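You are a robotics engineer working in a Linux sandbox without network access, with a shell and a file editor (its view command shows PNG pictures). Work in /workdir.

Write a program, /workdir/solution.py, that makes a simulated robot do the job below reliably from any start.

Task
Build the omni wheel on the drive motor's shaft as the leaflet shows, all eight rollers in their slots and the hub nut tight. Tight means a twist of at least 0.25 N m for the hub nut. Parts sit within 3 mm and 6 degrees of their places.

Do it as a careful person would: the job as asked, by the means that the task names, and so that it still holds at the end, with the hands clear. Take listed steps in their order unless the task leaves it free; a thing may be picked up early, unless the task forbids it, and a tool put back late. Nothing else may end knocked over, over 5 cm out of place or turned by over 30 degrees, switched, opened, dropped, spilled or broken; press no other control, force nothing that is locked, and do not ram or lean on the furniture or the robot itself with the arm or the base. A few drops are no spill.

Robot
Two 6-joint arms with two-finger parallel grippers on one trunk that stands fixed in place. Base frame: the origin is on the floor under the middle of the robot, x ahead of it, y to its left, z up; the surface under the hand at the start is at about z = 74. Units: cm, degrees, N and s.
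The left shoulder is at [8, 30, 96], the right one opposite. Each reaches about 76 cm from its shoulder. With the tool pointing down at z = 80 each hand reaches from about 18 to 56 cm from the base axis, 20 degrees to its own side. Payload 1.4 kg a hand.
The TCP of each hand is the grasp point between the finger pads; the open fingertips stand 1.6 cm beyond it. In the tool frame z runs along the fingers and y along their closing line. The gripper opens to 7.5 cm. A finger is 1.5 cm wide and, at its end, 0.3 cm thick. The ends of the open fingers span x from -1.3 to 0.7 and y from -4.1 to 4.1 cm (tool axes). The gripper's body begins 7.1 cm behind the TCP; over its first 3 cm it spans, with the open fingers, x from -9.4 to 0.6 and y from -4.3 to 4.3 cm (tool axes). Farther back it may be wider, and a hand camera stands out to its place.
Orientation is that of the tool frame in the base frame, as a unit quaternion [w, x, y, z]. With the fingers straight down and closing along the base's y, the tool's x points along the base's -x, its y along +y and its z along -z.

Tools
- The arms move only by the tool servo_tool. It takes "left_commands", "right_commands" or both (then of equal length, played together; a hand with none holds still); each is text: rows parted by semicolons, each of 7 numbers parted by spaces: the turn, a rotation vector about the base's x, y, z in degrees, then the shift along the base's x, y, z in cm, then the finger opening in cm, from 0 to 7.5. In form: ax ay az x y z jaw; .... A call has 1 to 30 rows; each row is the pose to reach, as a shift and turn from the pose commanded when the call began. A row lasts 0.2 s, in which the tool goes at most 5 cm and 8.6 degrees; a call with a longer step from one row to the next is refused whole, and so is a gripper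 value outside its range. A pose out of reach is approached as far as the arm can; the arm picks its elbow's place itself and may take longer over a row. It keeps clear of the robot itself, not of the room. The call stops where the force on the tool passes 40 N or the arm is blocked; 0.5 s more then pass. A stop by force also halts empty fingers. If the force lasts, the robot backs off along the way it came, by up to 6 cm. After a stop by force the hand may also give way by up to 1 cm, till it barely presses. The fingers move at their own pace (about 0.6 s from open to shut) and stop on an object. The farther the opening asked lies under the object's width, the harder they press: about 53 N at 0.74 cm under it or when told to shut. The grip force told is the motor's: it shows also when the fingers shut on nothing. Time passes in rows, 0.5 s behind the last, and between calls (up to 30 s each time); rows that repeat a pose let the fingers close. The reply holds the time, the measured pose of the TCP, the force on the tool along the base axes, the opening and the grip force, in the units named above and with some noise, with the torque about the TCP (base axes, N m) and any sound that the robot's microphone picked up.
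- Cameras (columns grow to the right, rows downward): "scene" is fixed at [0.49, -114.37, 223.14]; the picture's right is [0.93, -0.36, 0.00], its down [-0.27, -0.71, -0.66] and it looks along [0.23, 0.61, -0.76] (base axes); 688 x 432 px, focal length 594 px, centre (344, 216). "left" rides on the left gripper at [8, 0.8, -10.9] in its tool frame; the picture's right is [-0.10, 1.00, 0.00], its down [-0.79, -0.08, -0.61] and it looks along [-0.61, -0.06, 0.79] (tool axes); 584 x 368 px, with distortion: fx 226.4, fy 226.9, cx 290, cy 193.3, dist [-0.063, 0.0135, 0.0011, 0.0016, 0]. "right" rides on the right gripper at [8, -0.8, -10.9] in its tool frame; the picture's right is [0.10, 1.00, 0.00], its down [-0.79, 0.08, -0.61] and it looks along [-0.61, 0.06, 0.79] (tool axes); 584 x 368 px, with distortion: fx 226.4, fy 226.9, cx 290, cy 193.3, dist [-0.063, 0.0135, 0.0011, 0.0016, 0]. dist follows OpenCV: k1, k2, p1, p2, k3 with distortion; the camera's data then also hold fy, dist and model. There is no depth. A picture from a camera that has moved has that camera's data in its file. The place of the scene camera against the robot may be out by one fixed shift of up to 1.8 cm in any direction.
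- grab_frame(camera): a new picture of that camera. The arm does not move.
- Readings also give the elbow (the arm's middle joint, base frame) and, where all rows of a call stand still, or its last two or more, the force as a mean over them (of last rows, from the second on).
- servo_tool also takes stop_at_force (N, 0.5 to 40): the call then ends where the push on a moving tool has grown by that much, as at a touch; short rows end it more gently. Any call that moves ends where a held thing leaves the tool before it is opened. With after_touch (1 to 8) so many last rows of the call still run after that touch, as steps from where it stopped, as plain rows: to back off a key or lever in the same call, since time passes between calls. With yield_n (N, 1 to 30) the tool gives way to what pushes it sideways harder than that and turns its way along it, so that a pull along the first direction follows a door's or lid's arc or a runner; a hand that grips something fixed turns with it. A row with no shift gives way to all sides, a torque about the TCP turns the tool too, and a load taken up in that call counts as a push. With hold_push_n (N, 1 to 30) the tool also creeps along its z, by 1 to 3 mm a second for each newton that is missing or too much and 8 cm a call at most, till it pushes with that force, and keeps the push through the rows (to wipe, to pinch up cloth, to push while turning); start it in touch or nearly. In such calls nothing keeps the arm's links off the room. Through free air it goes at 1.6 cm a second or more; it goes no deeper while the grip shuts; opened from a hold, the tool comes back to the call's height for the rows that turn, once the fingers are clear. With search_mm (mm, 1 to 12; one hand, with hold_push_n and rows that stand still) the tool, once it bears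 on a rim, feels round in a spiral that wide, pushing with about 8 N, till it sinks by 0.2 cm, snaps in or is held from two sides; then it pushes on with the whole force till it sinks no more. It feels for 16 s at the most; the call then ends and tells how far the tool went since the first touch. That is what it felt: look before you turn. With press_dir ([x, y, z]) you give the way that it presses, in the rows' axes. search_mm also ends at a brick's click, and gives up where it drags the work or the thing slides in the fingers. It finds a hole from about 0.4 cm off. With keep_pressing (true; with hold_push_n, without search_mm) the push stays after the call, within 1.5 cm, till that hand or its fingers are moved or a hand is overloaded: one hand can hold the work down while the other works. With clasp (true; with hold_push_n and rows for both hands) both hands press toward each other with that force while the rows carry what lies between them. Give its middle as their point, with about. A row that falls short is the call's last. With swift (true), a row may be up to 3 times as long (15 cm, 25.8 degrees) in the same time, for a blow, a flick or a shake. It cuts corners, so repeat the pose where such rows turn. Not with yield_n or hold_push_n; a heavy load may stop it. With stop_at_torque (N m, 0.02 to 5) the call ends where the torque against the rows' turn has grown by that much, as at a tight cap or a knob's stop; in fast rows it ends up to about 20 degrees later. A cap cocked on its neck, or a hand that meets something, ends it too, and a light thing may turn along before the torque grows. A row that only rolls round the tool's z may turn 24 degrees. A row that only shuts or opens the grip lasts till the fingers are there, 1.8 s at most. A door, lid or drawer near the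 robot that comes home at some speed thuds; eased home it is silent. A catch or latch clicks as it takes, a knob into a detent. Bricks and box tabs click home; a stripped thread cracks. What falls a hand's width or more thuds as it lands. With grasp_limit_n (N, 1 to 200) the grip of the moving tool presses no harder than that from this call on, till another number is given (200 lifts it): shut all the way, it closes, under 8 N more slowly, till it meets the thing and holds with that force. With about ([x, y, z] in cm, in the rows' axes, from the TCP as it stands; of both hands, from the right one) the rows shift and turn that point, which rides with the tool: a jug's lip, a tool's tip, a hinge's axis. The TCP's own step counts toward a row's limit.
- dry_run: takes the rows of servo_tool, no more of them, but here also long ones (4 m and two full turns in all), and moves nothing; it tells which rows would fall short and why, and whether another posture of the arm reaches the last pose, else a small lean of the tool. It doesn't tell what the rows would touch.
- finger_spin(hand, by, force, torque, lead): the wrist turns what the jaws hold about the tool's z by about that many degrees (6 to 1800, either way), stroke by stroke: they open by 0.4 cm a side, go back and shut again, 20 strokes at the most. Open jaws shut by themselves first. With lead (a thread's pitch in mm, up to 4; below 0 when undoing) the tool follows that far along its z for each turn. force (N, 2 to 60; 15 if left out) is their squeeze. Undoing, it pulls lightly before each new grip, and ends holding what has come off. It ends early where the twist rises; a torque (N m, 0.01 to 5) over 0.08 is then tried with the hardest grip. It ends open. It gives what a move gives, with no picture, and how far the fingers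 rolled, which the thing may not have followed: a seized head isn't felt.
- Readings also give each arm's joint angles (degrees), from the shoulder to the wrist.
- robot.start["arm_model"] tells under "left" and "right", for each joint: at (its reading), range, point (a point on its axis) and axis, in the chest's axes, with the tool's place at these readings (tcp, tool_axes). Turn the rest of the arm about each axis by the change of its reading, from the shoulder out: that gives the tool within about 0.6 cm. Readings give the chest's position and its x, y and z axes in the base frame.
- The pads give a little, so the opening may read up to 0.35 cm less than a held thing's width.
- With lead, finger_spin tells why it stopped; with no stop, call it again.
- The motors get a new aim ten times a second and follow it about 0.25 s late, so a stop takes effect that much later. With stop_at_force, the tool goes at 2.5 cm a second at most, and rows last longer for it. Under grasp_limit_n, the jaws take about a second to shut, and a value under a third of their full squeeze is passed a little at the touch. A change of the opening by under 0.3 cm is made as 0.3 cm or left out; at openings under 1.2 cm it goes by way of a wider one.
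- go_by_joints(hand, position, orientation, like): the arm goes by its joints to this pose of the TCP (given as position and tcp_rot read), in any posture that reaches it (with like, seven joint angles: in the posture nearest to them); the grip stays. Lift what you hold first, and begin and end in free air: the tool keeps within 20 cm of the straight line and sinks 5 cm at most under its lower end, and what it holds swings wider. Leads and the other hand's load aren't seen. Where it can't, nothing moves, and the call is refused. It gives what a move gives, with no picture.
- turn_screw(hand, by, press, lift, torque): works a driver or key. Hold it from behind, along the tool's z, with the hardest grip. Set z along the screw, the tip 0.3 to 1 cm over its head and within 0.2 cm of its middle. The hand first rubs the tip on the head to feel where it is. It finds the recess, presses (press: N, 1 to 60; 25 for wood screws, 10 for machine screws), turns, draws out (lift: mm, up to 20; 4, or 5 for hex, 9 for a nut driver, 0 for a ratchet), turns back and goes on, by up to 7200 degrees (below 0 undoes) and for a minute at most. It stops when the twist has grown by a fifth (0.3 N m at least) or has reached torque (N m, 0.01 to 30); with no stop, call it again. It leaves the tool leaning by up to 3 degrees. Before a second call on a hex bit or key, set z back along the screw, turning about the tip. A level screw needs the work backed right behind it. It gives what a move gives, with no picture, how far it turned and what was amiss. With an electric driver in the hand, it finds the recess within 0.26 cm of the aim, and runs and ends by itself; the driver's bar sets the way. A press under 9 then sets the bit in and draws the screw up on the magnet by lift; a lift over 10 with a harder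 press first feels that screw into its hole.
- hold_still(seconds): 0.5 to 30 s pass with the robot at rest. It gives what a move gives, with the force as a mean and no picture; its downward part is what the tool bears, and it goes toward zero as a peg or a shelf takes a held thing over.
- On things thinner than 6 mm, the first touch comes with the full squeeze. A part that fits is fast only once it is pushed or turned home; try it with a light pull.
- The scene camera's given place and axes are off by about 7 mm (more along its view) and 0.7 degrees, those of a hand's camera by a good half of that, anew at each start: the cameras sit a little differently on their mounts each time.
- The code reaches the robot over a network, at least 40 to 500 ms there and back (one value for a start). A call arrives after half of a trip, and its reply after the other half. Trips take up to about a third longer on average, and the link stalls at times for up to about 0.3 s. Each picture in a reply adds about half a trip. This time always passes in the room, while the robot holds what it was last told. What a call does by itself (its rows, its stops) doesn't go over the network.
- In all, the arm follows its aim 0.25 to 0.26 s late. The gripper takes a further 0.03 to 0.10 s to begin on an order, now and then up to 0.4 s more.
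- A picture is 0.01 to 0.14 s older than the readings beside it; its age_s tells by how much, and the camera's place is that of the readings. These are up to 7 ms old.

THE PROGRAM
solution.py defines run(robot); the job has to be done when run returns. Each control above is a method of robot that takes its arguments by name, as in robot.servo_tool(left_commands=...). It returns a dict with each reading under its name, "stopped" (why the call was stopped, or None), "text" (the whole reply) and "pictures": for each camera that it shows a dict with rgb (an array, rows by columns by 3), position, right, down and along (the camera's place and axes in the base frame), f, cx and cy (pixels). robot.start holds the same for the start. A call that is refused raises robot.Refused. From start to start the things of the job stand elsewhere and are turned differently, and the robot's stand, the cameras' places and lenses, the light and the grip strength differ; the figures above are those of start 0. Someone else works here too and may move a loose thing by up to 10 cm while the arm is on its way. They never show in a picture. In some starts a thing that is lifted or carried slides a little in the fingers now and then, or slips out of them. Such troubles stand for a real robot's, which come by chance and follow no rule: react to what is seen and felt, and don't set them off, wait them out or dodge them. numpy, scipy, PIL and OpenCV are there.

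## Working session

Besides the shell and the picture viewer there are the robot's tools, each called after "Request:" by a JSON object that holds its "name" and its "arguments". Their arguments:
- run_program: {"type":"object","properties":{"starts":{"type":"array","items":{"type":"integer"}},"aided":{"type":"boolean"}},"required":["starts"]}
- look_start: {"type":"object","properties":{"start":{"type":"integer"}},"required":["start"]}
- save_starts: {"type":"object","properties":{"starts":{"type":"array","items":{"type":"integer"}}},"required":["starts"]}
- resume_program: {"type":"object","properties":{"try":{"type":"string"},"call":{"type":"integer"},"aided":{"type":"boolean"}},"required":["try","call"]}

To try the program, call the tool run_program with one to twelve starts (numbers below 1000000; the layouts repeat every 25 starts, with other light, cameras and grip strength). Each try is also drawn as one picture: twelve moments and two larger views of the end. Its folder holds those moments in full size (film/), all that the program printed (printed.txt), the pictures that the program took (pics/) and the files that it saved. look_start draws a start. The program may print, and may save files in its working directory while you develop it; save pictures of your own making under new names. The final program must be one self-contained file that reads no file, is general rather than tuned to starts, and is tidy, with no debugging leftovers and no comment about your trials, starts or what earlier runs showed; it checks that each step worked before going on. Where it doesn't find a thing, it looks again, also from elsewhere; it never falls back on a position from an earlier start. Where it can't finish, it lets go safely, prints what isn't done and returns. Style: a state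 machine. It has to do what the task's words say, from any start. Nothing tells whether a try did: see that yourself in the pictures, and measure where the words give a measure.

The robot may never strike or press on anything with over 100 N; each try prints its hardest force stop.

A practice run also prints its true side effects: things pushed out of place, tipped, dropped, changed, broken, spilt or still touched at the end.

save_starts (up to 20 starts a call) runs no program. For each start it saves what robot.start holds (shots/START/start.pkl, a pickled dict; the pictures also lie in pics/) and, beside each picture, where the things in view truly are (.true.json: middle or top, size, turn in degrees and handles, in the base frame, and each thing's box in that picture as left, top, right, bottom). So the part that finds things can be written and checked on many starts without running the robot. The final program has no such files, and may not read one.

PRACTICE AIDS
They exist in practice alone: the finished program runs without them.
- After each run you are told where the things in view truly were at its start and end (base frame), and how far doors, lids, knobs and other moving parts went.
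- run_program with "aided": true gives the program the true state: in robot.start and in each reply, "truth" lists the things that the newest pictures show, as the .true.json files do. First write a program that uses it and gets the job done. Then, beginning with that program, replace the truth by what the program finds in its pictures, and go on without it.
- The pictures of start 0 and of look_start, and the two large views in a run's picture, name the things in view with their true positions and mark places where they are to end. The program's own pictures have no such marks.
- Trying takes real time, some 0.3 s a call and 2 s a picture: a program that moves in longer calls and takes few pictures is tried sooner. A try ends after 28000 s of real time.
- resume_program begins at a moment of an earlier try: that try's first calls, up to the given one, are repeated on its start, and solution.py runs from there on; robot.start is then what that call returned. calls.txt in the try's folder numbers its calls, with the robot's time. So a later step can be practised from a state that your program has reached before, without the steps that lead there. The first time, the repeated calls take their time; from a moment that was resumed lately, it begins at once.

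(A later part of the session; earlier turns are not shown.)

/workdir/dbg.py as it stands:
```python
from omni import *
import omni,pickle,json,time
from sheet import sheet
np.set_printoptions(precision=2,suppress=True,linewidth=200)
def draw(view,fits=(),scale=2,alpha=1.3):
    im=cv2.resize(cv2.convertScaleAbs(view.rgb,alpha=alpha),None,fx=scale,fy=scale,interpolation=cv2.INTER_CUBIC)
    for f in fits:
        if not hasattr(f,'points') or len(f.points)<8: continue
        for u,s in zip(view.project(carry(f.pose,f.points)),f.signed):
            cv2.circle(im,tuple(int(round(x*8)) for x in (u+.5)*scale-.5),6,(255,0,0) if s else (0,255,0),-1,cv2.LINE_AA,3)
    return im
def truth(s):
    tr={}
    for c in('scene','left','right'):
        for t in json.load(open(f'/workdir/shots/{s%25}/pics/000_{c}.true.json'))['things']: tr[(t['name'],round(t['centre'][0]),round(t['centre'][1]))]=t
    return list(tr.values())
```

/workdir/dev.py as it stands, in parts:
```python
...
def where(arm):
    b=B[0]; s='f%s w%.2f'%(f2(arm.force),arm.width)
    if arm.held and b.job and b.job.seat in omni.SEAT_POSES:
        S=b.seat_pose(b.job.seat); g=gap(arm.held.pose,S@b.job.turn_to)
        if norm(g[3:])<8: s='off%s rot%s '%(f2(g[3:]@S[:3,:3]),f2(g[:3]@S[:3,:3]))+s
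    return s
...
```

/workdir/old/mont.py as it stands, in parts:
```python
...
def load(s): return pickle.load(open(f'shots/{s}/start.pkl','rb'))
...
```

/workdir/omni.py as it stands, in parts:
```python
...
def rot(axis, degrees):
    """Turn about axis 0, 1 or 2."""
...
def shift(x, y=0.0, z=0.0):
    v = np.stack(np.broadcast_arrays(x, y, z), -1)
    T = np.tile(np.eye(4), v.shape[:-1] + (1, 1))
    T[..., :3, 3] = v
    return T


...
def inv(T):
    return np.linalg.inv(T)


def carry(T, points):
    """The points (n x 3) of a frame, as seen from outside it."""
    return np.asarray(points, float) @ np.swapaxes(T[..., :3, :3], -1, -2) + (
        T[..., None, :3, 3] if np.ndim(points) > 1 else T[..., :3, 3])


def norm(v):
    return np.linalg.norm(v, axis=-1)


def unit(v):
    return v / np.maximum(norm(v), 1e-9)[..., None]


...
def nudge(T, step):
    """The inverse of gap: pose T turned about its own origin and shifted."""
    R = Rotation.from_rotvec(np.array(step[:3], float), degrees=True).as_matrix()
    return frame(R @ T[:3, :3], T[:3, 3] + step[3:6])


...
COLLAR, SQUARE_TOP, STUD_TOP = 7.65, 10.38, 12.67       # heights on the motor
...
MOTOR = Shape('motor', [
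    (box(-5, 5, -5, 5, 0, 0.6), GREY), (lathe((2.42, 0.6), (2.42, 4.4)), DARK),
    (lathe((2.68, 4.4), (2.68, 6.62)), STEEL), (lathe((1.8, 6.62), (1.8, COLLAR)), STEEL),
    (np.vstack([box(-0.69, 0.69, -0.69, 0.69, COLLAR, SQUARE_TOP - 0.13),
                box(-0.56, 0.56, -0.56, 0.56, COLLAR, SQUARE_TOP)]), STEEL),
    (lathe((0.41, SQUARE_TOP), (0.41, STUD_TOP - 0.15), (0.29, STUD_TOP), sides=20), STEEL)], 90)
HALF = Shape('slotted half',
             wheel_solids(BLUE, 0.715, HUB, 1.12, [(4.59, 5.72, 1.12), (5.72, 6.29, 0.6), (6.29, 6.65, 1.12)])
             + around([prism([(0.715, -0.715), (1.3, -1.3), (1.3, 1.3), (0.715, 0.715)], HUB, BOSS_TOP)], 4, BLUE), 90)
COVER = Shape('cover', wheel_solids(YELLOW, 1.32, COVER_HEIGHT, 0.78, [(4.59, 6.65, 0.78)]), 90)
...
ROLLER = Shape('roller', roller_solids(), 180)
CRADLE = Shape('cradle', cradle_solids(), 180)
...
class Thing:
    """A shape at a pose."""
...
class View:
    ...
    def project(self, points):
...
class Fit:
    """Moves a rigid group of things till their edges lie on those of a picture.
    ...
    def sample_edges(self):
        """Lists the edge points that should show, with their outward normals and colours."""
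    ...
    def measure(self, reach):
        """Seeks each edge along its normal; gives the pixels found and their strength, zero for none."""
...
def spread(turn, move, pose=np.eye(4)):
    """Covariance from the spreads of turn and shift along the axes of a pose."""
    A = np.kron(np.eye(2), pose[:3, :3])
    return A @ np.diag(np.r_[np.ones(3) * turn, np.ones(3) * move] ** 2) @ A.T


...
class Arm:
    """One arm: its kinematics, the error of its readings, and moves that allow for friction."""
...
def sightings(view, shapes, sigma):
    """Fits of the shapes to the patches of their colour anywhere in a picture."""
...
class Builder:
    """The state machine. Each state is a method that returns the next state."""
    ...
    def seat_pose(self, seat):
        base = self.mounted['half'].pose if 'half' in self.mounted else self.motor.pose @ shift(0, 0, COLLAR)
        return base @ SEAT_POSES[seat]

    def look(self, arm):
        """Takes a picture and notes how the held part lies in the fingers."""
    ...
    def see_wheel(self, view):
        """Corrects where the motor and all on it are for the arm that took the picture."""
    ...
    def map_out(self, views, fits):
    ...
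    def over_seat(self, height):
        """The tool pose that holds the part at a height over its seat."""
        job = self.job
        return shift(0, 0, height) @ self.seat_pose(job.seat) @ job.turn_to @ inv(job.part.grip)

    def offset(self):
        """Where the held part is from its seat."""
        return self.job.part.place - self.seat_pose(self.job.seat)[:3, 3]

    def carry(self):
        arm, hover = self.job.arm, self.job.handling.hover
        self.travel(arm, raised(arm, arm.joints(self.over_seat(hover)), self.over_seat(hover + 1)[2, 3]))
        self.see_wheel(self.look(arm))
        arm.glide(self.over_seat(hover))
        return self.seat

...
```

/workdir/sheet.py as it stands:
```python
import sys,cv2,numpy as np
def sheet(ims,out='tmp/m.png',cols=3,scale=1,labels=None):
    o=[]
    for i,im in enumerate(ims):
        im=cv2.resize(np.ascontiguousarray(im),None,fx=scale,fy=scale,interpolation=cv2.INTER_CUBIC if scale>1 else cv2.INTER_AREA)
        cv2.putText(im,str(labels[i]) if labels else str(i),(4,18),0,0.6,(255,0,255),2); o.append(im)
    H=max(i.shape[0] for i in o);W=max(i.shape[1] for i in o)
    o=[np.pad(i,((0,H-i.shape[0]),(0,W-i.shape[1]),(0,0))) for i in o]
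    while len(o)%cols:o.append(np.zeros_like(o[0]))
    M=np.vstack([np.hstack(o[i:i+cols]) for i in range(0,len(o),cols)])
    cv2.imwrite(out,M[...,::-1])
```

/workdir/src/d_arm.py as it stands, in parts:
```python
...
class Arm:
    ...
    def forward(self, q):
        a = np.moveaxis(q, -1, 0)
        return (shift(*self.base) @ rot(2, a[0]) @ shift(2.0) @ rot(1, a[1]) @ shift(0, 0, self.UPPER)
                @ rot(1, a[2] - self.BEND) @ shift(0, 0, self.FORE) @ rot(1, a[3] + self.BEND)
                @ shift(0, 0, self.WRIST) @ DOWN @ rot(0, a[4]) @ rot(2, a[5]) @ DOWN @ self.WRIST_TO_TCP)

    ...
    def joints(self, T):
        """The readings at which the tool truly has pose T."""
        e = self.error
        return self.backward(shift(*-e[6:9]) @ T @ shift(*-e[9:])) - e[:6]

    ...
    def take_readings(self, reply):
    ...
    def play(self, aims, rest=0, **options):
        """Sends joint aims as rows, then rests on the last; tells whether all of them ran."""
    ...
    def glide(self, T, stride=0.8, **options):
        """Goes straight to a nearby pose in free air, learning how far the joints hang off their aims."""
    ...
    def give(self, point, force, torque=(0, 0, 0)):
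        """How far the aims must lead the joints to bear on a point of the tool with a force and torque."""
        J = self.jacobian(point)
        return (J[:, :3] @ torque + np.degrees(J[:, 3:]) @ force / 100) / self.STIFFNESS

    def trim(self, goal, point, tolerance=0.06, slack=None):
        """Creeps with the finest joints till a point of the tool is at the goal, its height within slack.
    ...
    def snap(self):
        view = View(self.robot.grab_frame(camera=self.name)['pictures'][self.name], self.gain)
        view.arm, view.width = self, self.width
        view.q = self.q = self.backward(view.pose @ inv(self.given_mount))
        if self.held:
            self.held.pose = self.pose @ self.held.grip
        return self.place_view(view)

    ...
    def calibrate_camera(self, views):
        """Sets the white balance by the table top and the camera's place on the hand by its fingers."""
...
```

View /workdir/tmp/m.png

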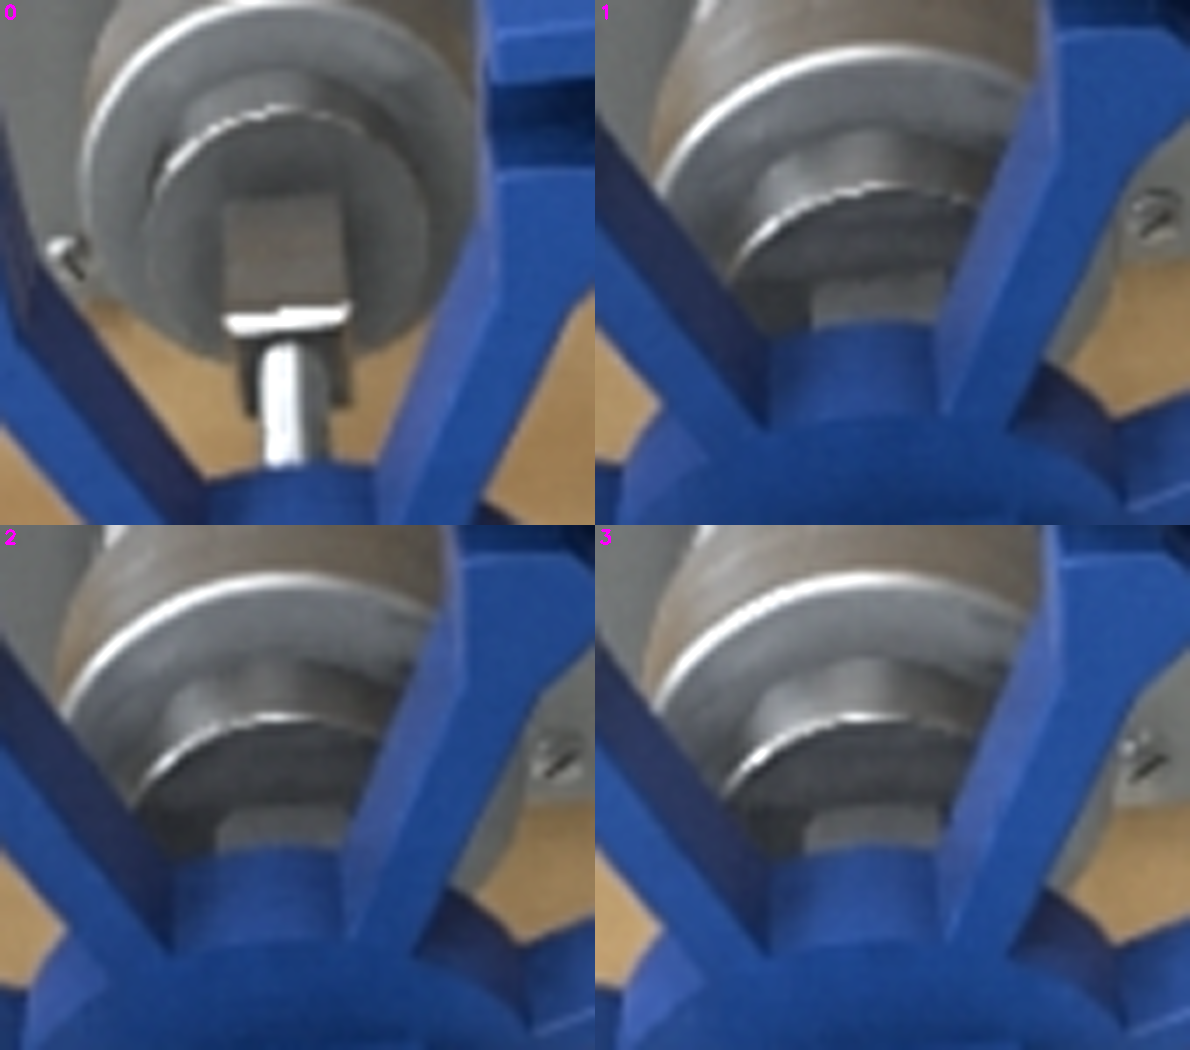

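```bash
cd /workdir; sed -n '1,3p;55,64p' runs/015_start6/calls.txt | cut -c1-200; cat > solution.py <<'E'
import sys
sys.path.insert(0,'/workdir')
import dev
from dev import *
def body(b):
    job=b.job; arm,part,entry=job.arm,job.part,job.handling.entry
    arm.trim(b.seat_pose(job.seat)[:3, 3] + [0, 0, b.offset()[2]], part.grip[:3, 3], 0.12, 0.4)
    arm.glide(b.over_seat(entry + 0.5))
    b.see_wheel(b.look(arm))
    arm.glide(b.over_seat(entry + 0.45))
    arm.trim(b.seat_pose(job.seat)[:3, 3] + [0, 0, entry], part.grip[:3, 3], 0.05)
    r=arm.robot.servo_tool(left_commands='0 0 0 0 0 0 0;0 0 0 0 0 0 0',hold_push_n=10,search_mm=3,press_dir=[0,0,-1])
    arm.take_readings(r); print(r['text'][:900]); print(where(arm))
    b.look(arm); print(where(arm))
def run(robot): dev.run(robot,'/workdir/runs/015_start6/s0059_seat.pkl',body)
E
```

```text
1 2.8 s servo_tool
2 5.8 s servo_tool
3 8.4 s servo_tool
55 104.4 s servo_tool
56 104.5 s grab_frame
57 109.5 s servo_tool
58 109.5 s grab_frame
59 111.3 s servo_tool
60 112.5 s servo_tool
61 115.1 s servo_tool
62 115.2 s grab_frame
63 116.9 s servo_tool
64 118.1 s servo_tool
```

Request:
{"name": "resume_program", "arguments": {"try": "015_start6", "call": 59, "aided": true}}

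```text
start 6: the program ran to its end; ended at 144 s after 13 calls; force stops 0; side effects: ow lower is still touched; picture: runs/016_start6/film.png
truly, at the start (base frame, cm): slotted wheel half middle [30.8, 22.7, 75.4], turned -97.0 degrees; wheel cover middle [34.2, 4.1, 74.9], turned -54.0 degrees; roller middle [34.2, 48.7, 76.1], turned -103.0 degrees; roller middle [38.7, 47.7, 76.1], turned -103.0 degrees; roller middle [43.2, 46.7, 76.1], turned -103.0 degrees; roller middle [47.6, 45.7, 76.1], turned -103.0 degrees; roller middle [42.9, -27.2, 76.1], turned -77.0 degrees; roller middle [47.4, -26.2, 76.1], turned -77.0 degrees; roller middle [51.9, -25.2, 76.1], turned -77.0 degrees; roller middle [56.4, -24.2, 76.1], turned -77.0 degrees; hub nut middle [49.6, -7.4, 74.9], turned -131.0 degrees; roller cradle middle [49.7, -25.7, 75.1], turned -77.0 degrees; roller cradle middle [41.0, 47.2, 75.1], turned -103.0 degrees; parts board middle [39.7, -71.0, 74.8], turned -90.0 degrees; tape measure middle [83.0, -32.0, 77.3], turned -65.0 degrees
truly, at the end (base frame, cm): slotted wheel half middle [44.8, 14.8, 85.8], turned 179.0 degrees; wheel cover middle [34.2, 4.1, 74.9], turned -54.0 degrees; roller middle [34.2, 48.7, 76.1], turned -103.0 degrees; roller middle [38.7, 47.7, 76.1], turned -103.0 degrees; roller middle [43.2, 46.7, 76.1], turned -103.0 degrees; roller middle [47.6, 45.7, 76.1], turned -103.0 degrees; roller middle [42.9, -27.2, 76.1], turned -77.0 degrees; roller middle [47.4, -26.2, 76.1], turned -77.0 degrees; roller middle [51.9, -25.2, 76.1], turned -77.0 degrees; roller middle [56.4, -24.2, 76.1], turned -77.0 degrees; hub nut middle [49.6, -7.4, 74.9], turned -131.0 degrees; wheel leaflet middle [76.8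, 9.1, 87.3], turned -88.0 degrees; roller cradle middle [41.0, 47.2, 75.1], turned -103.0 degrees; link middle [34.0, -71.0, 75.9], turned -90.0 degrees; parts board middle [39.7, -71.0, 74.8], turned -90.0 degrees; roller cradle middle [49.7, -25.7, 75.1], turned -77.0 degrees
time: 143.4
left_position: [44.3, 14.7, 87.26]
left_tcp_rot: [0.133, -0.012, 0.991, -0.014]
left_wrist_force: [-0.9, -1.0, 8.8]
left_mean force: [-2.27, 0.52, 7.66]
left_torque: [0.09, 0.1, 0.03]
left_width: 2.52
left_gripper_force: 52.2
left_joint angles: [21.2, 29.3, 0.0, 91.6, 44.3, 94.2, 22.0]
left_elbow: [19.92, 24.59, 119.0]
right_position: [24.58, -48.23, 99.58]
right_tcp_rot: [0.046, 0.39, 0.919, -0.023]
right_wrist_force: [0.6, 0.1, 0.3]
right_mean force: [-0.13, 0.15, -0.01]
right_torque: [0.0, -0.01, 0.02]
right_width: 5.98
right_gripper_force: 0.0
right_joint angles: [-44.4, 1.7, 0.0, 98.6, 73.9, 90.5, 1.5]
right_elbow: [7.98, -31.9, 122.41]
left joints allow a turn about the tool's z of: [140.0, -90.0]
the left tool went since the first touch: [0.0, 0.01, 0.0]
chest position: [-0.03, -0.02, 96.01]
chest axes: [[1.0, 0.0, 0.0002], [0.0, 1.0, 0.0], [-0.0002, 0.0, 1.0]]
off[0.14 -0.17 2.87] rot[-0.88 -0.60 -0.36] f[-0.90 -1.00 8.80] w2.52
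off[0.17 -0.15 2.89] rot[-0.77 -0.66 -0.50] f[-0.90 -1.00 8.80] w2.52
mounted [] real 10 s
```

```bash
cd /workdir; cat > solution.py <<'E'
import sys
sys.path.insert(0,'/workdir')
import dev
from dev import *
def bear(arm,T,point,force,rows=4,rest=2):
    goal=arm.joints(T); push=arm.give(point,np.array(force,float))
    way=np.clip((goal-arm.q)/0.15+push/0.3,-1,1)
    aim=goal+arm.sag+way*arm.FRICTION+push
    return arm.play(list(np.linspace(arm.aim,aim,rows+1)[1:]),rest)
def body(b):
    job=b.job; arm,part,entry=job.arm,job.part,job.handling.entry
    S=b.seat_pose(job.seat); pt=lambda:part.grip[:3,3]
    low=unit(S[:3,:3]@[-1,-1,0.])
    def at(d,h,t):
        P=nudge(S@job.turn_to,np.r_[np.cross([0,0,1],low)*t,low*d+[0,0,h]])
        return P@inv(part.grip)
    arm.trim(b.seat_pose(job.seat)[:3, 3] + [0, 0, b.offset()[2]], part.grip[:3, 3], 0.12, 0.4)
    arm.glide(b.over_seat(entry + 0.6)); print(where(arm))
    arm.glide(at(0.17,entry+.5,5)); print(where(arm))
    bear(arm,at(0.17,entry,5),pt(),low*0.7+[0,0,-2]); print('down',where(arm))
    for f in (1,2,3,4,5):
        bear(arm,at(0,entry,5),pt(),-low*f+[0,0,-2],3); print('drag',f,where(arm))
    b.look(arm); print(where(arm))
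    for t in (3,1,0):
        bear(arm,at(0,b.offset()[2],t),pt(),-low*t+[0,0,-5],3); print('level',t,where(arm))
    for t in range(4):
        bear(arm,at(0,b.offset()[2]-.3,0),pt(),[0,0,-6],3); print('push',t,where(arm))
    b.look(arm); print(where(arm))
def run(robot): dev.run(robot,'/workdir/runs/015_start6/s0059_seat.pkl',body)
E
```

```text
(no output)
```

Request:
{"name": "resume_program", "arguments": {"try": "015_start6", "call": 59, "aided": true}}

```text
start 6: the program ran to its end; ended at 138 s after 18 calls; force stops 0; side effects: ow lower is still touched; picture: runs/017_start6/film.png
truly, at the start (base frame, cm): slotted wheel half middle [30.8, 22.7, 75.4], turned -97.0 degrees; wheel cover middle [34.2, 4.1, 74.9], turned -54.0 degrees; roller middle [34.2, 48.7, 76.1], turned -103.0 degrees; roller middle [38.7, 47.7, 76.1], turned -103.0 degrees; roller middle [43.2, 46.7, 76.1], turned -103.0 degrees; roller middle [47.6, 45.7, 76.1], turned -103.0 degrees; roller middle [42.9, -27.2, 76.1], turned -77.0 degrees; roller middle [47.4, -26.2, 76.1], turned -77.0 degrees; roller middle [51.9, -25.2, 76.1], turned -77.0 degrees; roller middle [56.4, -24.2, 76.1], turned -77.0 degrees; hub nut middle [49.6, -7.4, 74.9], turned -131.0 degrees; roller cradle middle [49.7, -25.7, 75.1], turned -77.0 degrees; roller cradle middle [41.0, 47.2, 75.1], turned -103.0 degrees; parts board middle [39.7, -71.0, 74.8], turned -90.0 degrees; tape measure middle [83.0, -32.0, 77.3], turned -65.0 degrees
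truly, at the end (base frame, cm): slotted wheel half middle [44.5, 15.0, 83.2], turned 180.0 degrees; wheel cover middle [34.2, 4.1, 74.9], turned -54.0 degrees; roller middle [34.2, 48.7, 76.1], turned -103.0 degrees; roller middle [38.7, 47.7, 76.1], turned -103.0 degrees; roller middle [43.2, 46.7, 76.1], turned -103.0 degrees; roller middle [47.6, 45.7, 76.1], turned -103.0 degrees; roller middle [42.9, -27.2, 76.1], turned -77.0 degrees; roller middle [47.4, -26.2, 76.1], turned -77.0 degrees; roller middle [51.9, -25.2, 76.1], turned -77.0 degrees; roller middle [56.4, -24.2, 76.1], turned -77.0 degrees; hub nut middle [49.6, -7.4, 74.9], turned -131.0 degrees; wheel leaflet middle [76.8, 9.1, 87.3], turned -88.0 degrees; roller cradle middle [41.0, 47.2, 75.1], turned -103.0 degrees; link middle [34.0, -71.0, 75.9], turned -90.0 degrees; parts board middle [39.7, -71.0, 74.8], turned -90.0 degrees; roller cradle middle [49.7, -25.7, 75.1], turned -77.0 degrees
off[-0.00 -0.15 3.18] rot[0.08 0.10 -0.39] f[0.00 0.90 0.20] w2.52
off[-0.20 -0.24 3.22] rot[3.21 -3.20 0.01] f[2.70 -1.50 -1.00] w2.52
down off[-0.38 -0.27 2.88] rot[3.38 -2.96 -0.44] f[-0.40 0.40 5.40] w2.52
drag 1 off[-0.22 0.07 2.92] rot[3.68 -3.08 -0.05] f[-1.60 -0.30 4.60] w2.52
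drag 2 off[-0.07 0.34 2.47] rot[4.28 -3.18 -0.21] f[-2.20 -1.90 0.70] w2.52
drag 3 off[-0.02 0.32 2.53] rot[4.11 -3.41 0.24] f[-2.10 -0.70 -0.90] w2.52
drag 4 off[-0.00 0.37 2.49] rot[4.24 -3.41 0.14] f[-4.30 -2.40 -1.90] w2.52
drag 5 off[0.04 0.40 2.54] rot[4.24 -3.41 0.14] f[-3.90 -3.70 -0.80] w2.52
off[0.05 0.39 2.53] rot[4.20 -3.33 0.08] f[-3.90 -3.70 -0.80] w2.52
level 3 off[-0.12 0.36 1.63] rot[2.89 -1.74 0.23] f[-2.30 -1.40 -0.40] w2.52
level 1 off[-0.20 0.31 0.65] rot[1.38 -0.02 0.04] f[-0.80 0.60 -0.20] w2.52
level 0 off[-0.24 0.23 0.34] rot[0.43 0.53 0.15] f[0.10 0.70 4.80] w2.52
push 0 off[-0.28 0.11 0.27] rot[0.45 0.53 0.04] f[-0.70 0.00 10.70] w2.52
push 1 off[-0.24 0.22 0.27] rot[0.33 0.53 0.02] f[-1.00 0.40 10.50] w2.52
push 2 off[-0.29 0.03 0.29] rot[0.25 0.52 -0.22] f[-0.70 0.00 10.20] w2.52
push 3 off[-0.22 0.25 0.27] rot[0.44 0.41 0.15] f[-0.30 0.80 11.10] w2.52
off[-0.19 0.23 0.27] rot[0.31 0.58 0.02] f[-0.30 0.80 11.10] w2.52
mounted [] real 12 s
```

```bash
cd /workdir; ls old tmp; wc -l old/*; cat tmp/t3.py | head -50; python - <<'E'
import pickle
L=pickle.load(open('/workdir/runs/013_start1/log.pkl','rb')); print(type(L),len(L)); print(type(L[0]), L[0].keys() if hasattr(L[0],'keys') else [type(x) for x in L[0]])
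E
```

```text
old:
cal.py
cal2.py
cal3.py
cal4.py
cal5.py
cal6.py
cal7.py
kin.py
lay.py
mont.py
ortho.py
vis.py

tmp:
cal5.pkl
m.png
pl.py
t1.py
t2.py
t3.py
t4.py
t5.py
z.py
   34 old/cal.py
   11 old/cal2.py
   19 old/cal3.py
   36 old/cal4.py
   37 old/cal5.py
   23 old/cal6.py
   34 old/cal7.py
   78 old/kin.py
   15 old/lay.py
    9 old/mont.py
   22 old/ortho.py
  192 old/vis.py
  510 total
import sys;sys.path.insert(0,'/workdir')
from dbg import *
class R: start=pickle.load(open('shots/3/start.pkl','rb'))
arms=[Arm(R,h) for h in('left','right')]
def lean(T): return np.degrees(np.arcsin(T[2,1])).round()
H=HANDLING[ROLLER];LL=np.tile(LEANS,2)
for mx,my in((45,15),(50,15),(55,15),(55,5),(55,0),(55,-5),(50,-5),(45,-5),(45,5)):
    t=time.time()
    M=Thing(MOTOR,shift(mx,my,74));B=Thing(HALF,M.pose@shift(0,0,COLLAR));Rs=[Thing(ROLLER,B.pose@s) for s in SLOTS]
    print(mx,my)
    for a in arms:
        o=[]
        for k in range(8):
            c,T=H.rate(a,Rs[k].pose,[M,B]+[r for j,r in enumerate(Rs) if j!=k],3.5); i=(c+H.grip_costs).argmin(); f=np.isfinite(c)
            o.append('%.1f[%d..%d]'%((c+H.grip_costs)[i],LL[f].min(),LL[f].max()) if f.any() else '-')
        c,T=HANDLING[HALF].rate(a,B.pose,[M,B],6.5);c2,T=HANDLING[COVER].rate(a,B.pose@shift(0,0,HUB),[M,B,Thing(COVER,B.pose@shift(0,0,HUB))]+Rs,5)
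        print('  ',a.name[0],*o,'half',LEANS[np.isfinite(c)][[0,-1]] if np.isfinite(c).any() else '-','cover',LL[np.isfinite(c2)][[0,-1]] if np.isfinite(c2).any() else '-')
print(time.time()-t)
for s in range(25):
    tr=truth(s);o=[]
    for t in tr:
        sh={'slotted wheel half':HALF,'wheel cover':COVER,'hub nut':NUT,'roller cradle':CRADLE}.get(t['name'])
        if not sh: continue
        P=Thing(sh,shift(*t['centre'][:2],74)@rot(2,t['yaw']*1.))
        if sh is CRADLE:
            a=arms[int(P.place[1]<10)];Rs=sorted(cradle_rollers(P),key=lambda r:r.place[0]);c=H.rate(a,Rs[-1].pose,[P],3.5)[0];f=np.isfinite(c);o.append('roll %s'%([LL[f].min(),LL[f].max(),round((c+H.grip_costs).min(),1)] if f.any() else '-'))
        else:
            w=[]
            for a in arms:
                f=np.isfinite(HANDLING[sh].rate(a,P.pose,[P],3.5)[0]);w.append('%d..%d'%(LL[:len(f)][f].min(),LL[:len(f)][f].max()) if f.any() else '-')
            o.append(sh.name[:3]+' '+'|'.join(w))
    print(s,*[x.replace('np.float64','') for x in o])
<class 'tuple'> 2
<class 'dict'> dict_keys(['stopped', 'text', 'time', 'left_position', 'left_tcp_rot', 'left_wrist_force', 'left_torque', 'left_width', 'left_gripper_force', 'left_joint angles', 'left_elbow', 'right_position', 'right_tcp_rot', 'right_wrist_force', 'right_torque', 'right_width', 'right_gripper_force', 'right_joint angles', 'right_elbow', 'chest position', 'chest axes', 'pictures', 'arm_model'])
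```

```bash
cd /workdir; cat tmp/t5.py; python - <<'E'
import pickle
L=pickle.load(open('/workdir/runs/013_start1/log.pkl','rb')); print(type(L[1]),len(L[1])); e=L[1][0]; print([type(x) for x in e] if not hasattr(e,'keys') else e.keys())
E
cat > tmp/z.py <<'E'
import sys; sys.path.insert(0,'/workdir')
from dbg import *
ims=[cv2.imread('runs/015_start6/v%04d.jpg'%n)[...,::-1] for n in (21,23,25,27,29,33,35,37,39,41)]
sheet(ims,cols=3,scale=.5)
E
python tmp/z.py
```

```text
import sys;sys.path.insert(0,'/workdir')
from dbg import *
class R: start=pickle.load(open('shots/0/start.pkl','rb'))
a=Arm(R,'left');o=pickle.load(open('runs/011_start0/rec.pkl','rb'));D=o['stair']
L=np.array([r[0]-r[1] for r in D]);TAU=[]
for aim,q,f,t in D:
    J=gap(a.forward(q+np.eye(6)*.01),a.forward(q))/.01
    TAU.append(J[:,:3]@t+np.degrees(J[:,3:])@f/100)
TAU=np.array(TAU)
for j in range(6):
    p=np.polyfit(L[:,j],TAU[:,j],1);print(j,p,np.degrees(p[0]),np.std(TAU[:,j]-np.polyval(p,L[:,j])),np.ptp(TAU[:,j]))
print(truth(3)[0])
<class 'list'> 8
[<class 'str'>, <class 'dict'>, <class 'float'>]
```

View /workdir/tmp/m.png

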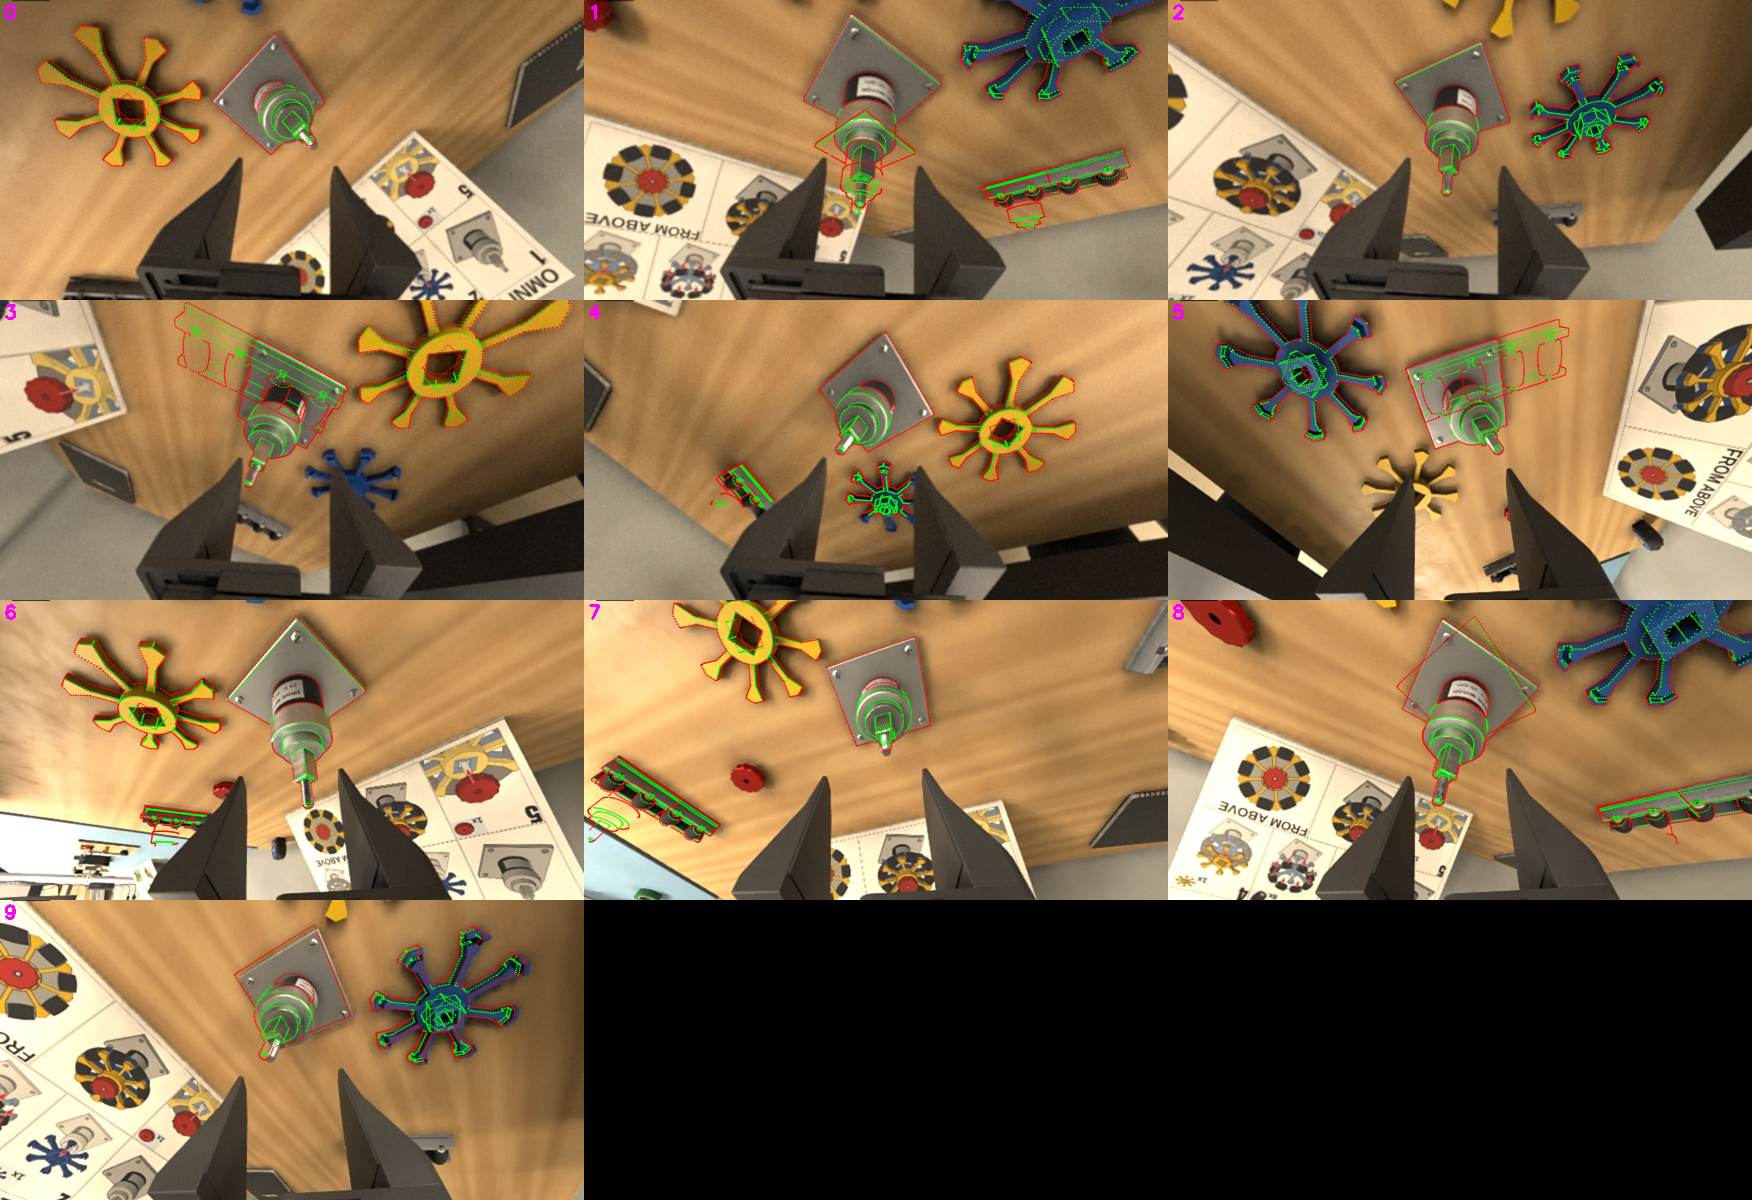

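```bash
cd /workdir; cat >> dbg.py <<'E'
class Replay:
    """feeds logged replies back"""
    def __init__(s,path):
        s.C=pickle.load(open(path,'rb')); s.start=s.C[0][2]; s.n=0; s.Refused=RuntimeError
    def __getattr__(s,name):
        def call(**kw):
            s.n+=1
            while s.C[s.n][0]!=name: s.n+=1
            return s.C[s.n][2]
        return call
def logged_views(path,upto=41):
    """survey views of a run, calibrated"""
    C=pickle.load(open(path,'rb'))
    class R: start=C[0][2]
    b=Builder(R); views=[]; last=None
    for n,(name,kw,out) in enumerate(C[:upto+1]):
        if name=='servo_tool': last=out
        if name=='grab_frame':
            a=b.arms[kw['camera']=='right']; a.take_readings(last)
            class G:
                def grab_frame(camera): return out
            a.robot=G; views.append(a.snap()); views[-1].n=n
            if len(views) in(4,8): a.calibrate_camera(views[-4:])
    return b,views
E
cat > tmp/m1.py <<'E'
import sys; sys.path.insert(0,'/workdir')
from dbg import *
b,views=logged_views('runs/015_start6/calls.pkl')
fits=[f for v in views for f in sightings(v,(MOTOR,HALF,COVER,CRADLE),spread(5,2))]
b.map_out(views,fits); b.map_out(views,fits)
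objs=[b.motor]+[t for t in b.loose if t.shape is not ROLLER]
Z0=np.array([0,0.6,4.4,6.62,COLLAR,SQUARE_TOP,STUD_TOP]); R0=np.array([5,2.42,2.68,1.8,.69,.41])
def warp(P,d):
    r=norm(P[:,:2]); m=np.abs(P[:,:2]).max(1)
    cls=np.where(m>4,0,np.where(np.abs(r-2.42)<.05,1,np.where(np.abs(r-2.68)<.05,2,np.where(np.abs(r-1.8)<.05,3,np.where(m>.5,4,5)))))
    Q=P.copy(); Q[:,:2]*=((R0+d[6:])/R0)[cls][:,None]; Q[:,2]=np.interp(P[:,2],Z0,Z0+np.r_[0,d[:6]]); return Q
views=[v for v in views if v.n>19]
N=len(views); x=np.zeros(12+9+6*N); V0=[v.pose.copy() for v in views]
def pose(k,x): return objs[k].pose@shift(*x[12+3*k:14+3*k],0)@rot(2,x[14+3*k])
for it,reach in enumerate((6,5,4,3,2,2,2,2)):
    M=[]
    for i,v in enumerate(views):
        v.pose=nudge(V0[i],x[21+6*i:27+6*i])
        for k,o in enumerate(objs):
            f=Fit.__new__(Fit); f.view,f.group,f.others,f.hidden,f.pose=v,[Thing(o.shape,pose(k,x))],[t for t in objs if t is not o],v.hidden,pose(k,x)
            if not f.sample_edges(): continue
            P=f.points
            if k==0: f.points=warp(P,x[:12])
            t,s=f.measure(reach); w=f.share*np.minimum(s/.2,1); ok=w>0
            M.append((i,k,P[ok],t[ok],f.normal[ok],w[ok]))
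    def res(x):
        o=[]
        for i,k,P,t,n,w in M:
            views[i].pose=nudge(V0[i],x[21+6*i:27+6*i])
            o.append(((views[i].project(carry(pose(k,x),warp(P,x[:12]) if k==0 else P))-t)*n).sum(1)*np.sqrt(w))
        return np.r_[np.concatenate(o),x[:12]/1.5,x[21:]/np.tile([.5,.5,.5,.15,.15,.15],N)*.3]
    r=least_squares(res,x,loss='cauchy',f_scale=.2*reach,max_nfev=6); x=r.x
    print(reach,np.median(np.abs(r.fun)).round(3),Z0[1:]+x[:6],R0+x[6:12])
print(x[21:].reshape(-1,6)); print([pose(k,x)[:3,3] for k in range(3)])
ims=[]
for i,k,P,t,n,w in M:
    if k==0:
        v=views[i]; v.pose=nudge(V0[i],x[21+6*i:27+6*i]); U=v.project(carry(pose(0,x),warp(P,x[:12]))); c=(v.project(carry(pose(0,x),[0,0,8.]))-[45,60]).astype(int).clip(0)
        im=cv2.resize(cv2.convertScaleAbs(v.rgb[c[1]:c[1]+120,c[0]:c[0]+90],alpha=1.3),None,fx=4,fy=4,interpolation=cv2.INTER_CUBIC)
        for u in U: cv2.circle(im,tuple(int(round(a)) for a in (u-c+.5)*4-.5),1,(255,0,0),-1)
        ims.append(im)
sheet(ims,cols=5)
E
python tmp/m1.py
```

```text
6 0.308 [ 0.52  4.32  6.5   7.63 10.33 12.3 ] [4.97 2.42 2.71 1.77 0.6  0.32]
5 0.278 [ 0.51  4.31  6.46  7.52 10.27 12.2 ] [4.96 2.42 2.71 1.83 0.6  0.32]
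4 0.266 [ 0.53  4.31  6.48  7.52 10.24 12.19] [4.96 2.43 2.7  1.84 0.61 0.31]
3 0.241 [ 0.55  4.32  6.49  7.54 10.25 12.22] [4.96 2.43 2.7  1.84 0.62 0.33]
2 0.221 [ 0.74  4.51  6.57  7.64 10.32 12.36] [4.92 2.44 2.71 1.8  0.66 0.37]
2 0.214 [ 0.77  4.53  6.57  7.7  10.31 12.42] [4.92 2.44 2.71 1.77 0.69 0.39]
2 0.213 [ 0.79  4.55  6.57  7.74 10.31 12.44] [4.92 2.44 2.71 1.76 0.7  0.4 ]
2 0.213 [ 0.8   4.56  6.58  7.75 10.31 12.46] [4.91 2.44 2.71 1.76 0.7  0.4 ]
[[-0.03 -0.25  0.38 -0.    0.03 -0.14]
 [-0.47 -0.61 -0.14  0.31  0.25 -0.08]
 [-0.92 -0.74 -0.29 -0.02  0.42  0.1 ]
 [-0.72 -0.81 -0.14 -0.2   0.55  0.03]
 [-0.42 -0.76 -0.22 -0.2   0.22  0.  ]
 [ 0.08 -0.18  0.16  0.09 -0.12  0.  ]
 [ 0.22 -0.6   0.3   0.02 -0.13 -0.07]
 [ 0.1  -0.49  0.11  0.   -0.02 -0.11]
 [ 0.47 -0.57  0.21  0.18 -0.09 -0.31]
 [ 0.83 -0.68  0.07 -0.08 -0.24 -0.31]]
[array([44.04, 14.83, 74.  ]), array([30.35, 22.67, 74.  ]), array([33.53,  4.09, 74.  ])]
```

View /workdir/tmp/m.png

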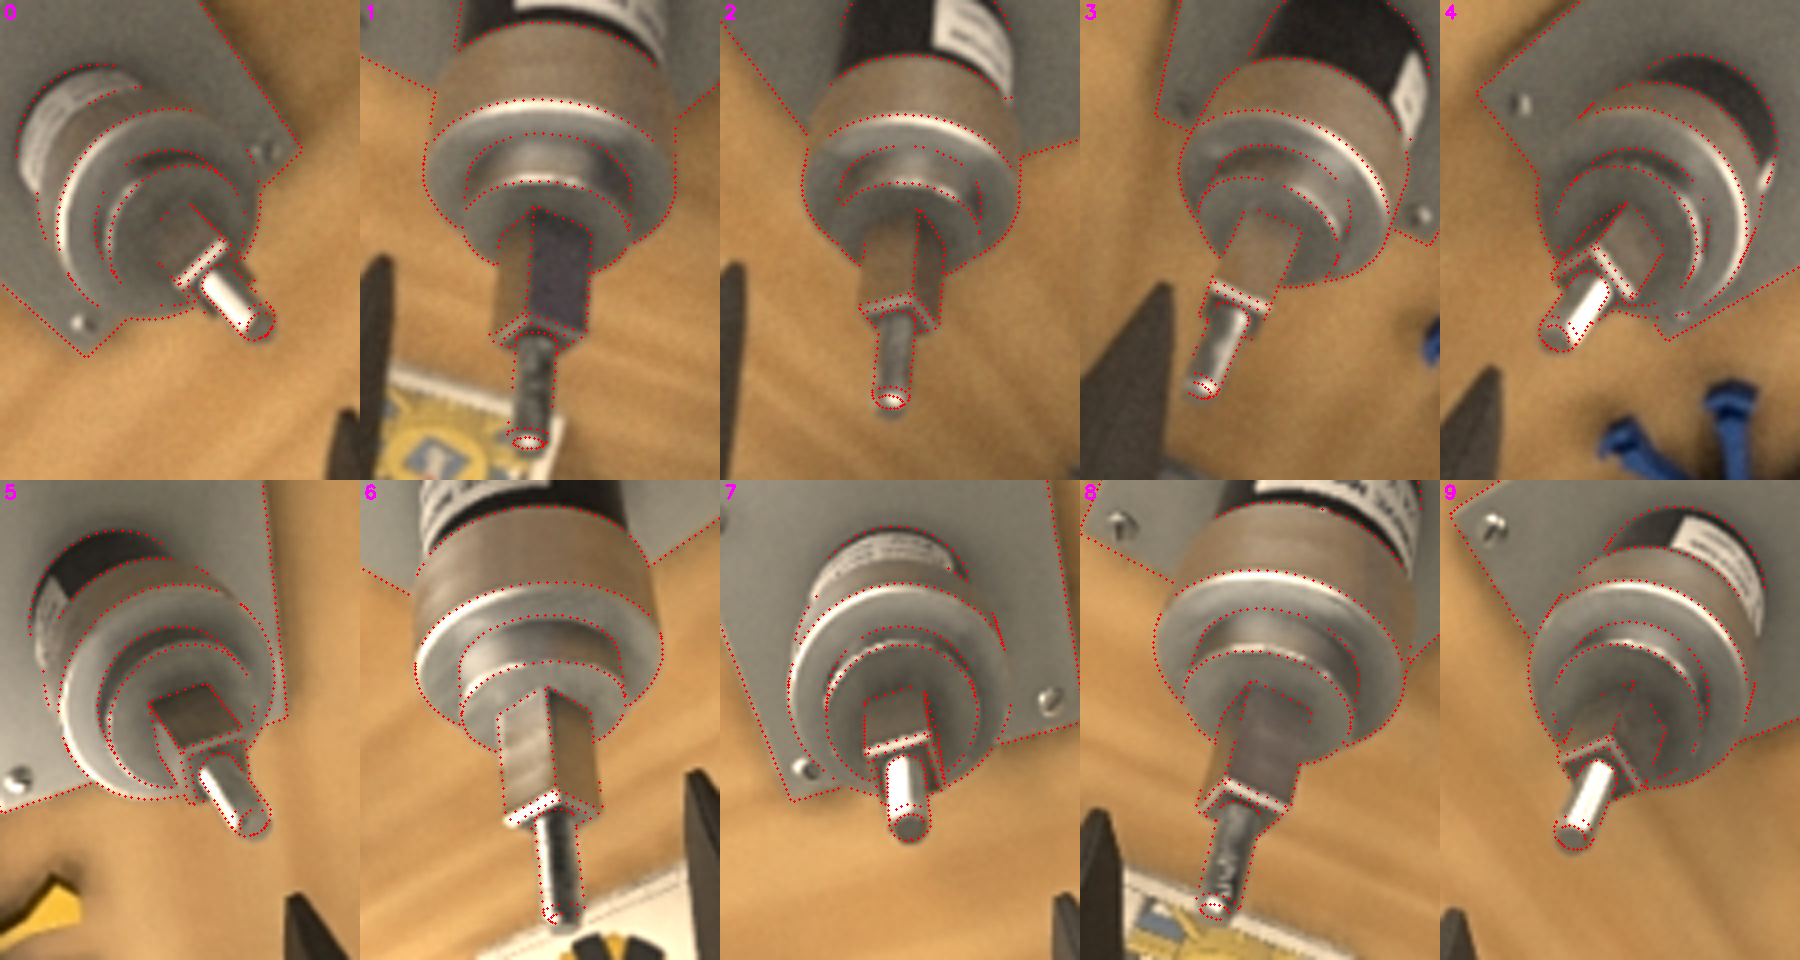

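```bash
cd /workdir; python - <<'E'
from dbg import *
C=pickle.load(open('runs/017_start6/calls.pkl','rb'))
class R: start=pickle.load(open('runs/015_start6/calls.pkl','rb'))[0][2]
a=Arm(R,'left')
for n,(name,kw,out) in enumerate(C):
    if name=='servo_tool':
        a.take_readings(out); print(n,a.q,a.forward(a.q)[:3,3],a.force,a.torque,[ (t['centre'],t['yaw'],t['tilt']) for t in out.get('truth',[]) if t['name'].startswith('slot')])
E
```

```text
1 [-21.65  27.19  86.57  51.68   5.43  22.46] [44.1  14.77 90.74] [ 1.7 -0.6 -0.3] [0.05 0.01 0.  ] [([44.7, 15.0, 89.2], -180.0, 1)]
2 [-21.79  28.94  91.43  45.13   5.27  22.28] [44.06 14.64 87.53] [0.  0.9 0.2] [0.02 0.03 0.02] [([44.6, 14.9, 86.1], 180.0, 1)]
3 [-24.06  26.97  94.72  42.14  10.    23.8 ] [43.73 14.4  87.51] [ 2.7 -1.5 -1. ] [-0.01  0.02 -0.01] [([44.4, 14.7, 86.0], 180.0, 5)]
4 [-24.22  27.14  95.25  41.7    9.98  23.52] [43.56 14.37 87.17] [-0.4  0.4  5.4] [0.05 0.07 0.07] [([44.2, 14.7, 85.8], 180.0, 5)]
5 [-23.85  27.15  95.15  41.76  10.29  23.45] [43.72 14.69 87.21] [-1.6 -0.3  4.6] [0.02 0.08 0.01] [([44.3, 14.7, 85.8], 180.0, 5)]
6 [-23.69  27.7   95.46  40.98  10.78  23.  ] [43.88 14.93 86.75] [-2.2 -1.9  0.7] [-0.04  0.07 -0.02] [([44.4, 14.9, 85.4], 179.0, 6)]
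7 [-23.67  27.53  95.58  40.8   10.82  23.42] [43.92 14.91 86.81] [-2.1 -0.7 -0.9] [-0.07  0.06 -0.04] [([44.4, 14.9, 85.3], 180.0, 6)]
8 [-23.65  27.6   95.58  40.76  10.91  23.27] [43.94 14.96 86.77] [-4.3 -2.4 -1.9] [-0.08  0.07  0.03] [([44.4, 14.9, 85.3], 180.0, 6)]
9 [-23.58  27.61  95.45  40.88  10.89  23.2 ] [43.98 14.99 86.82] [-3.9 -3.7 -0.8] [-0.1   0.14  0.02] [([44.4, 14.9, 85.3], 180.0, 6)]
11 [-22.84  28.91  95.4   40.57   8.96  23.15] [43.91 14.99 85.94] [-2.3 -1.4 -0.4] [-0.05 -0.03  0.01] [([44.5, 15.0, 84.5], 180.0, 4)]
12 [-21.94  30.53  95.08  40.22   6.7   22.61] [43.93 15.   84.98] [-0.8  0.6 -0.2] [ 0.   -0.02  0.02] [([44.5, 15.0, 83.5], 180.0, 2)]
13 [-21.54  30.93  95.19  39.87   5.58  22.59] [43.92 14.96 84.67] [0.1 0.7 4.8] [0.   0.04 0.  ] [([44.5, 15.0, 83.3], -180.0, 1)]
14 [-21.73  31.01  95.23  39.76   5.61  22.66] [43.88 14.84 84.6 ] [-0.7  0.  10.7] [-0.05  0.09  0.  ] [([44.5, 15.0, 83.2], -180.0, 1)]
15 [-21.5   30.95  95.33  39.66   5.45  22.45] [43.92 14.96 84.6 ] [-1.   0.4 10.5] [-0.07  0.13  0.02] [([44.5, 15.0, 83.2], 180.0, 1)]
16 [-21.74  30.96  95.27  39.68   5.37  22.47] [43.87 14.77 84.62] [-0.7  0.  10.2] [-0.05  0.15  0.02] [([44.5, 15.0, 83.2], 180.0, 1)]
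17 [-21.52  30.92  95.38  39.58   5.62  22.56] [43.94 14.98 84.6 ] [-0.3  0.8 11.1] [-0.04  0.12 -0.02] [([44.5, 15.0, 83.2], 180.0, 1)]
```

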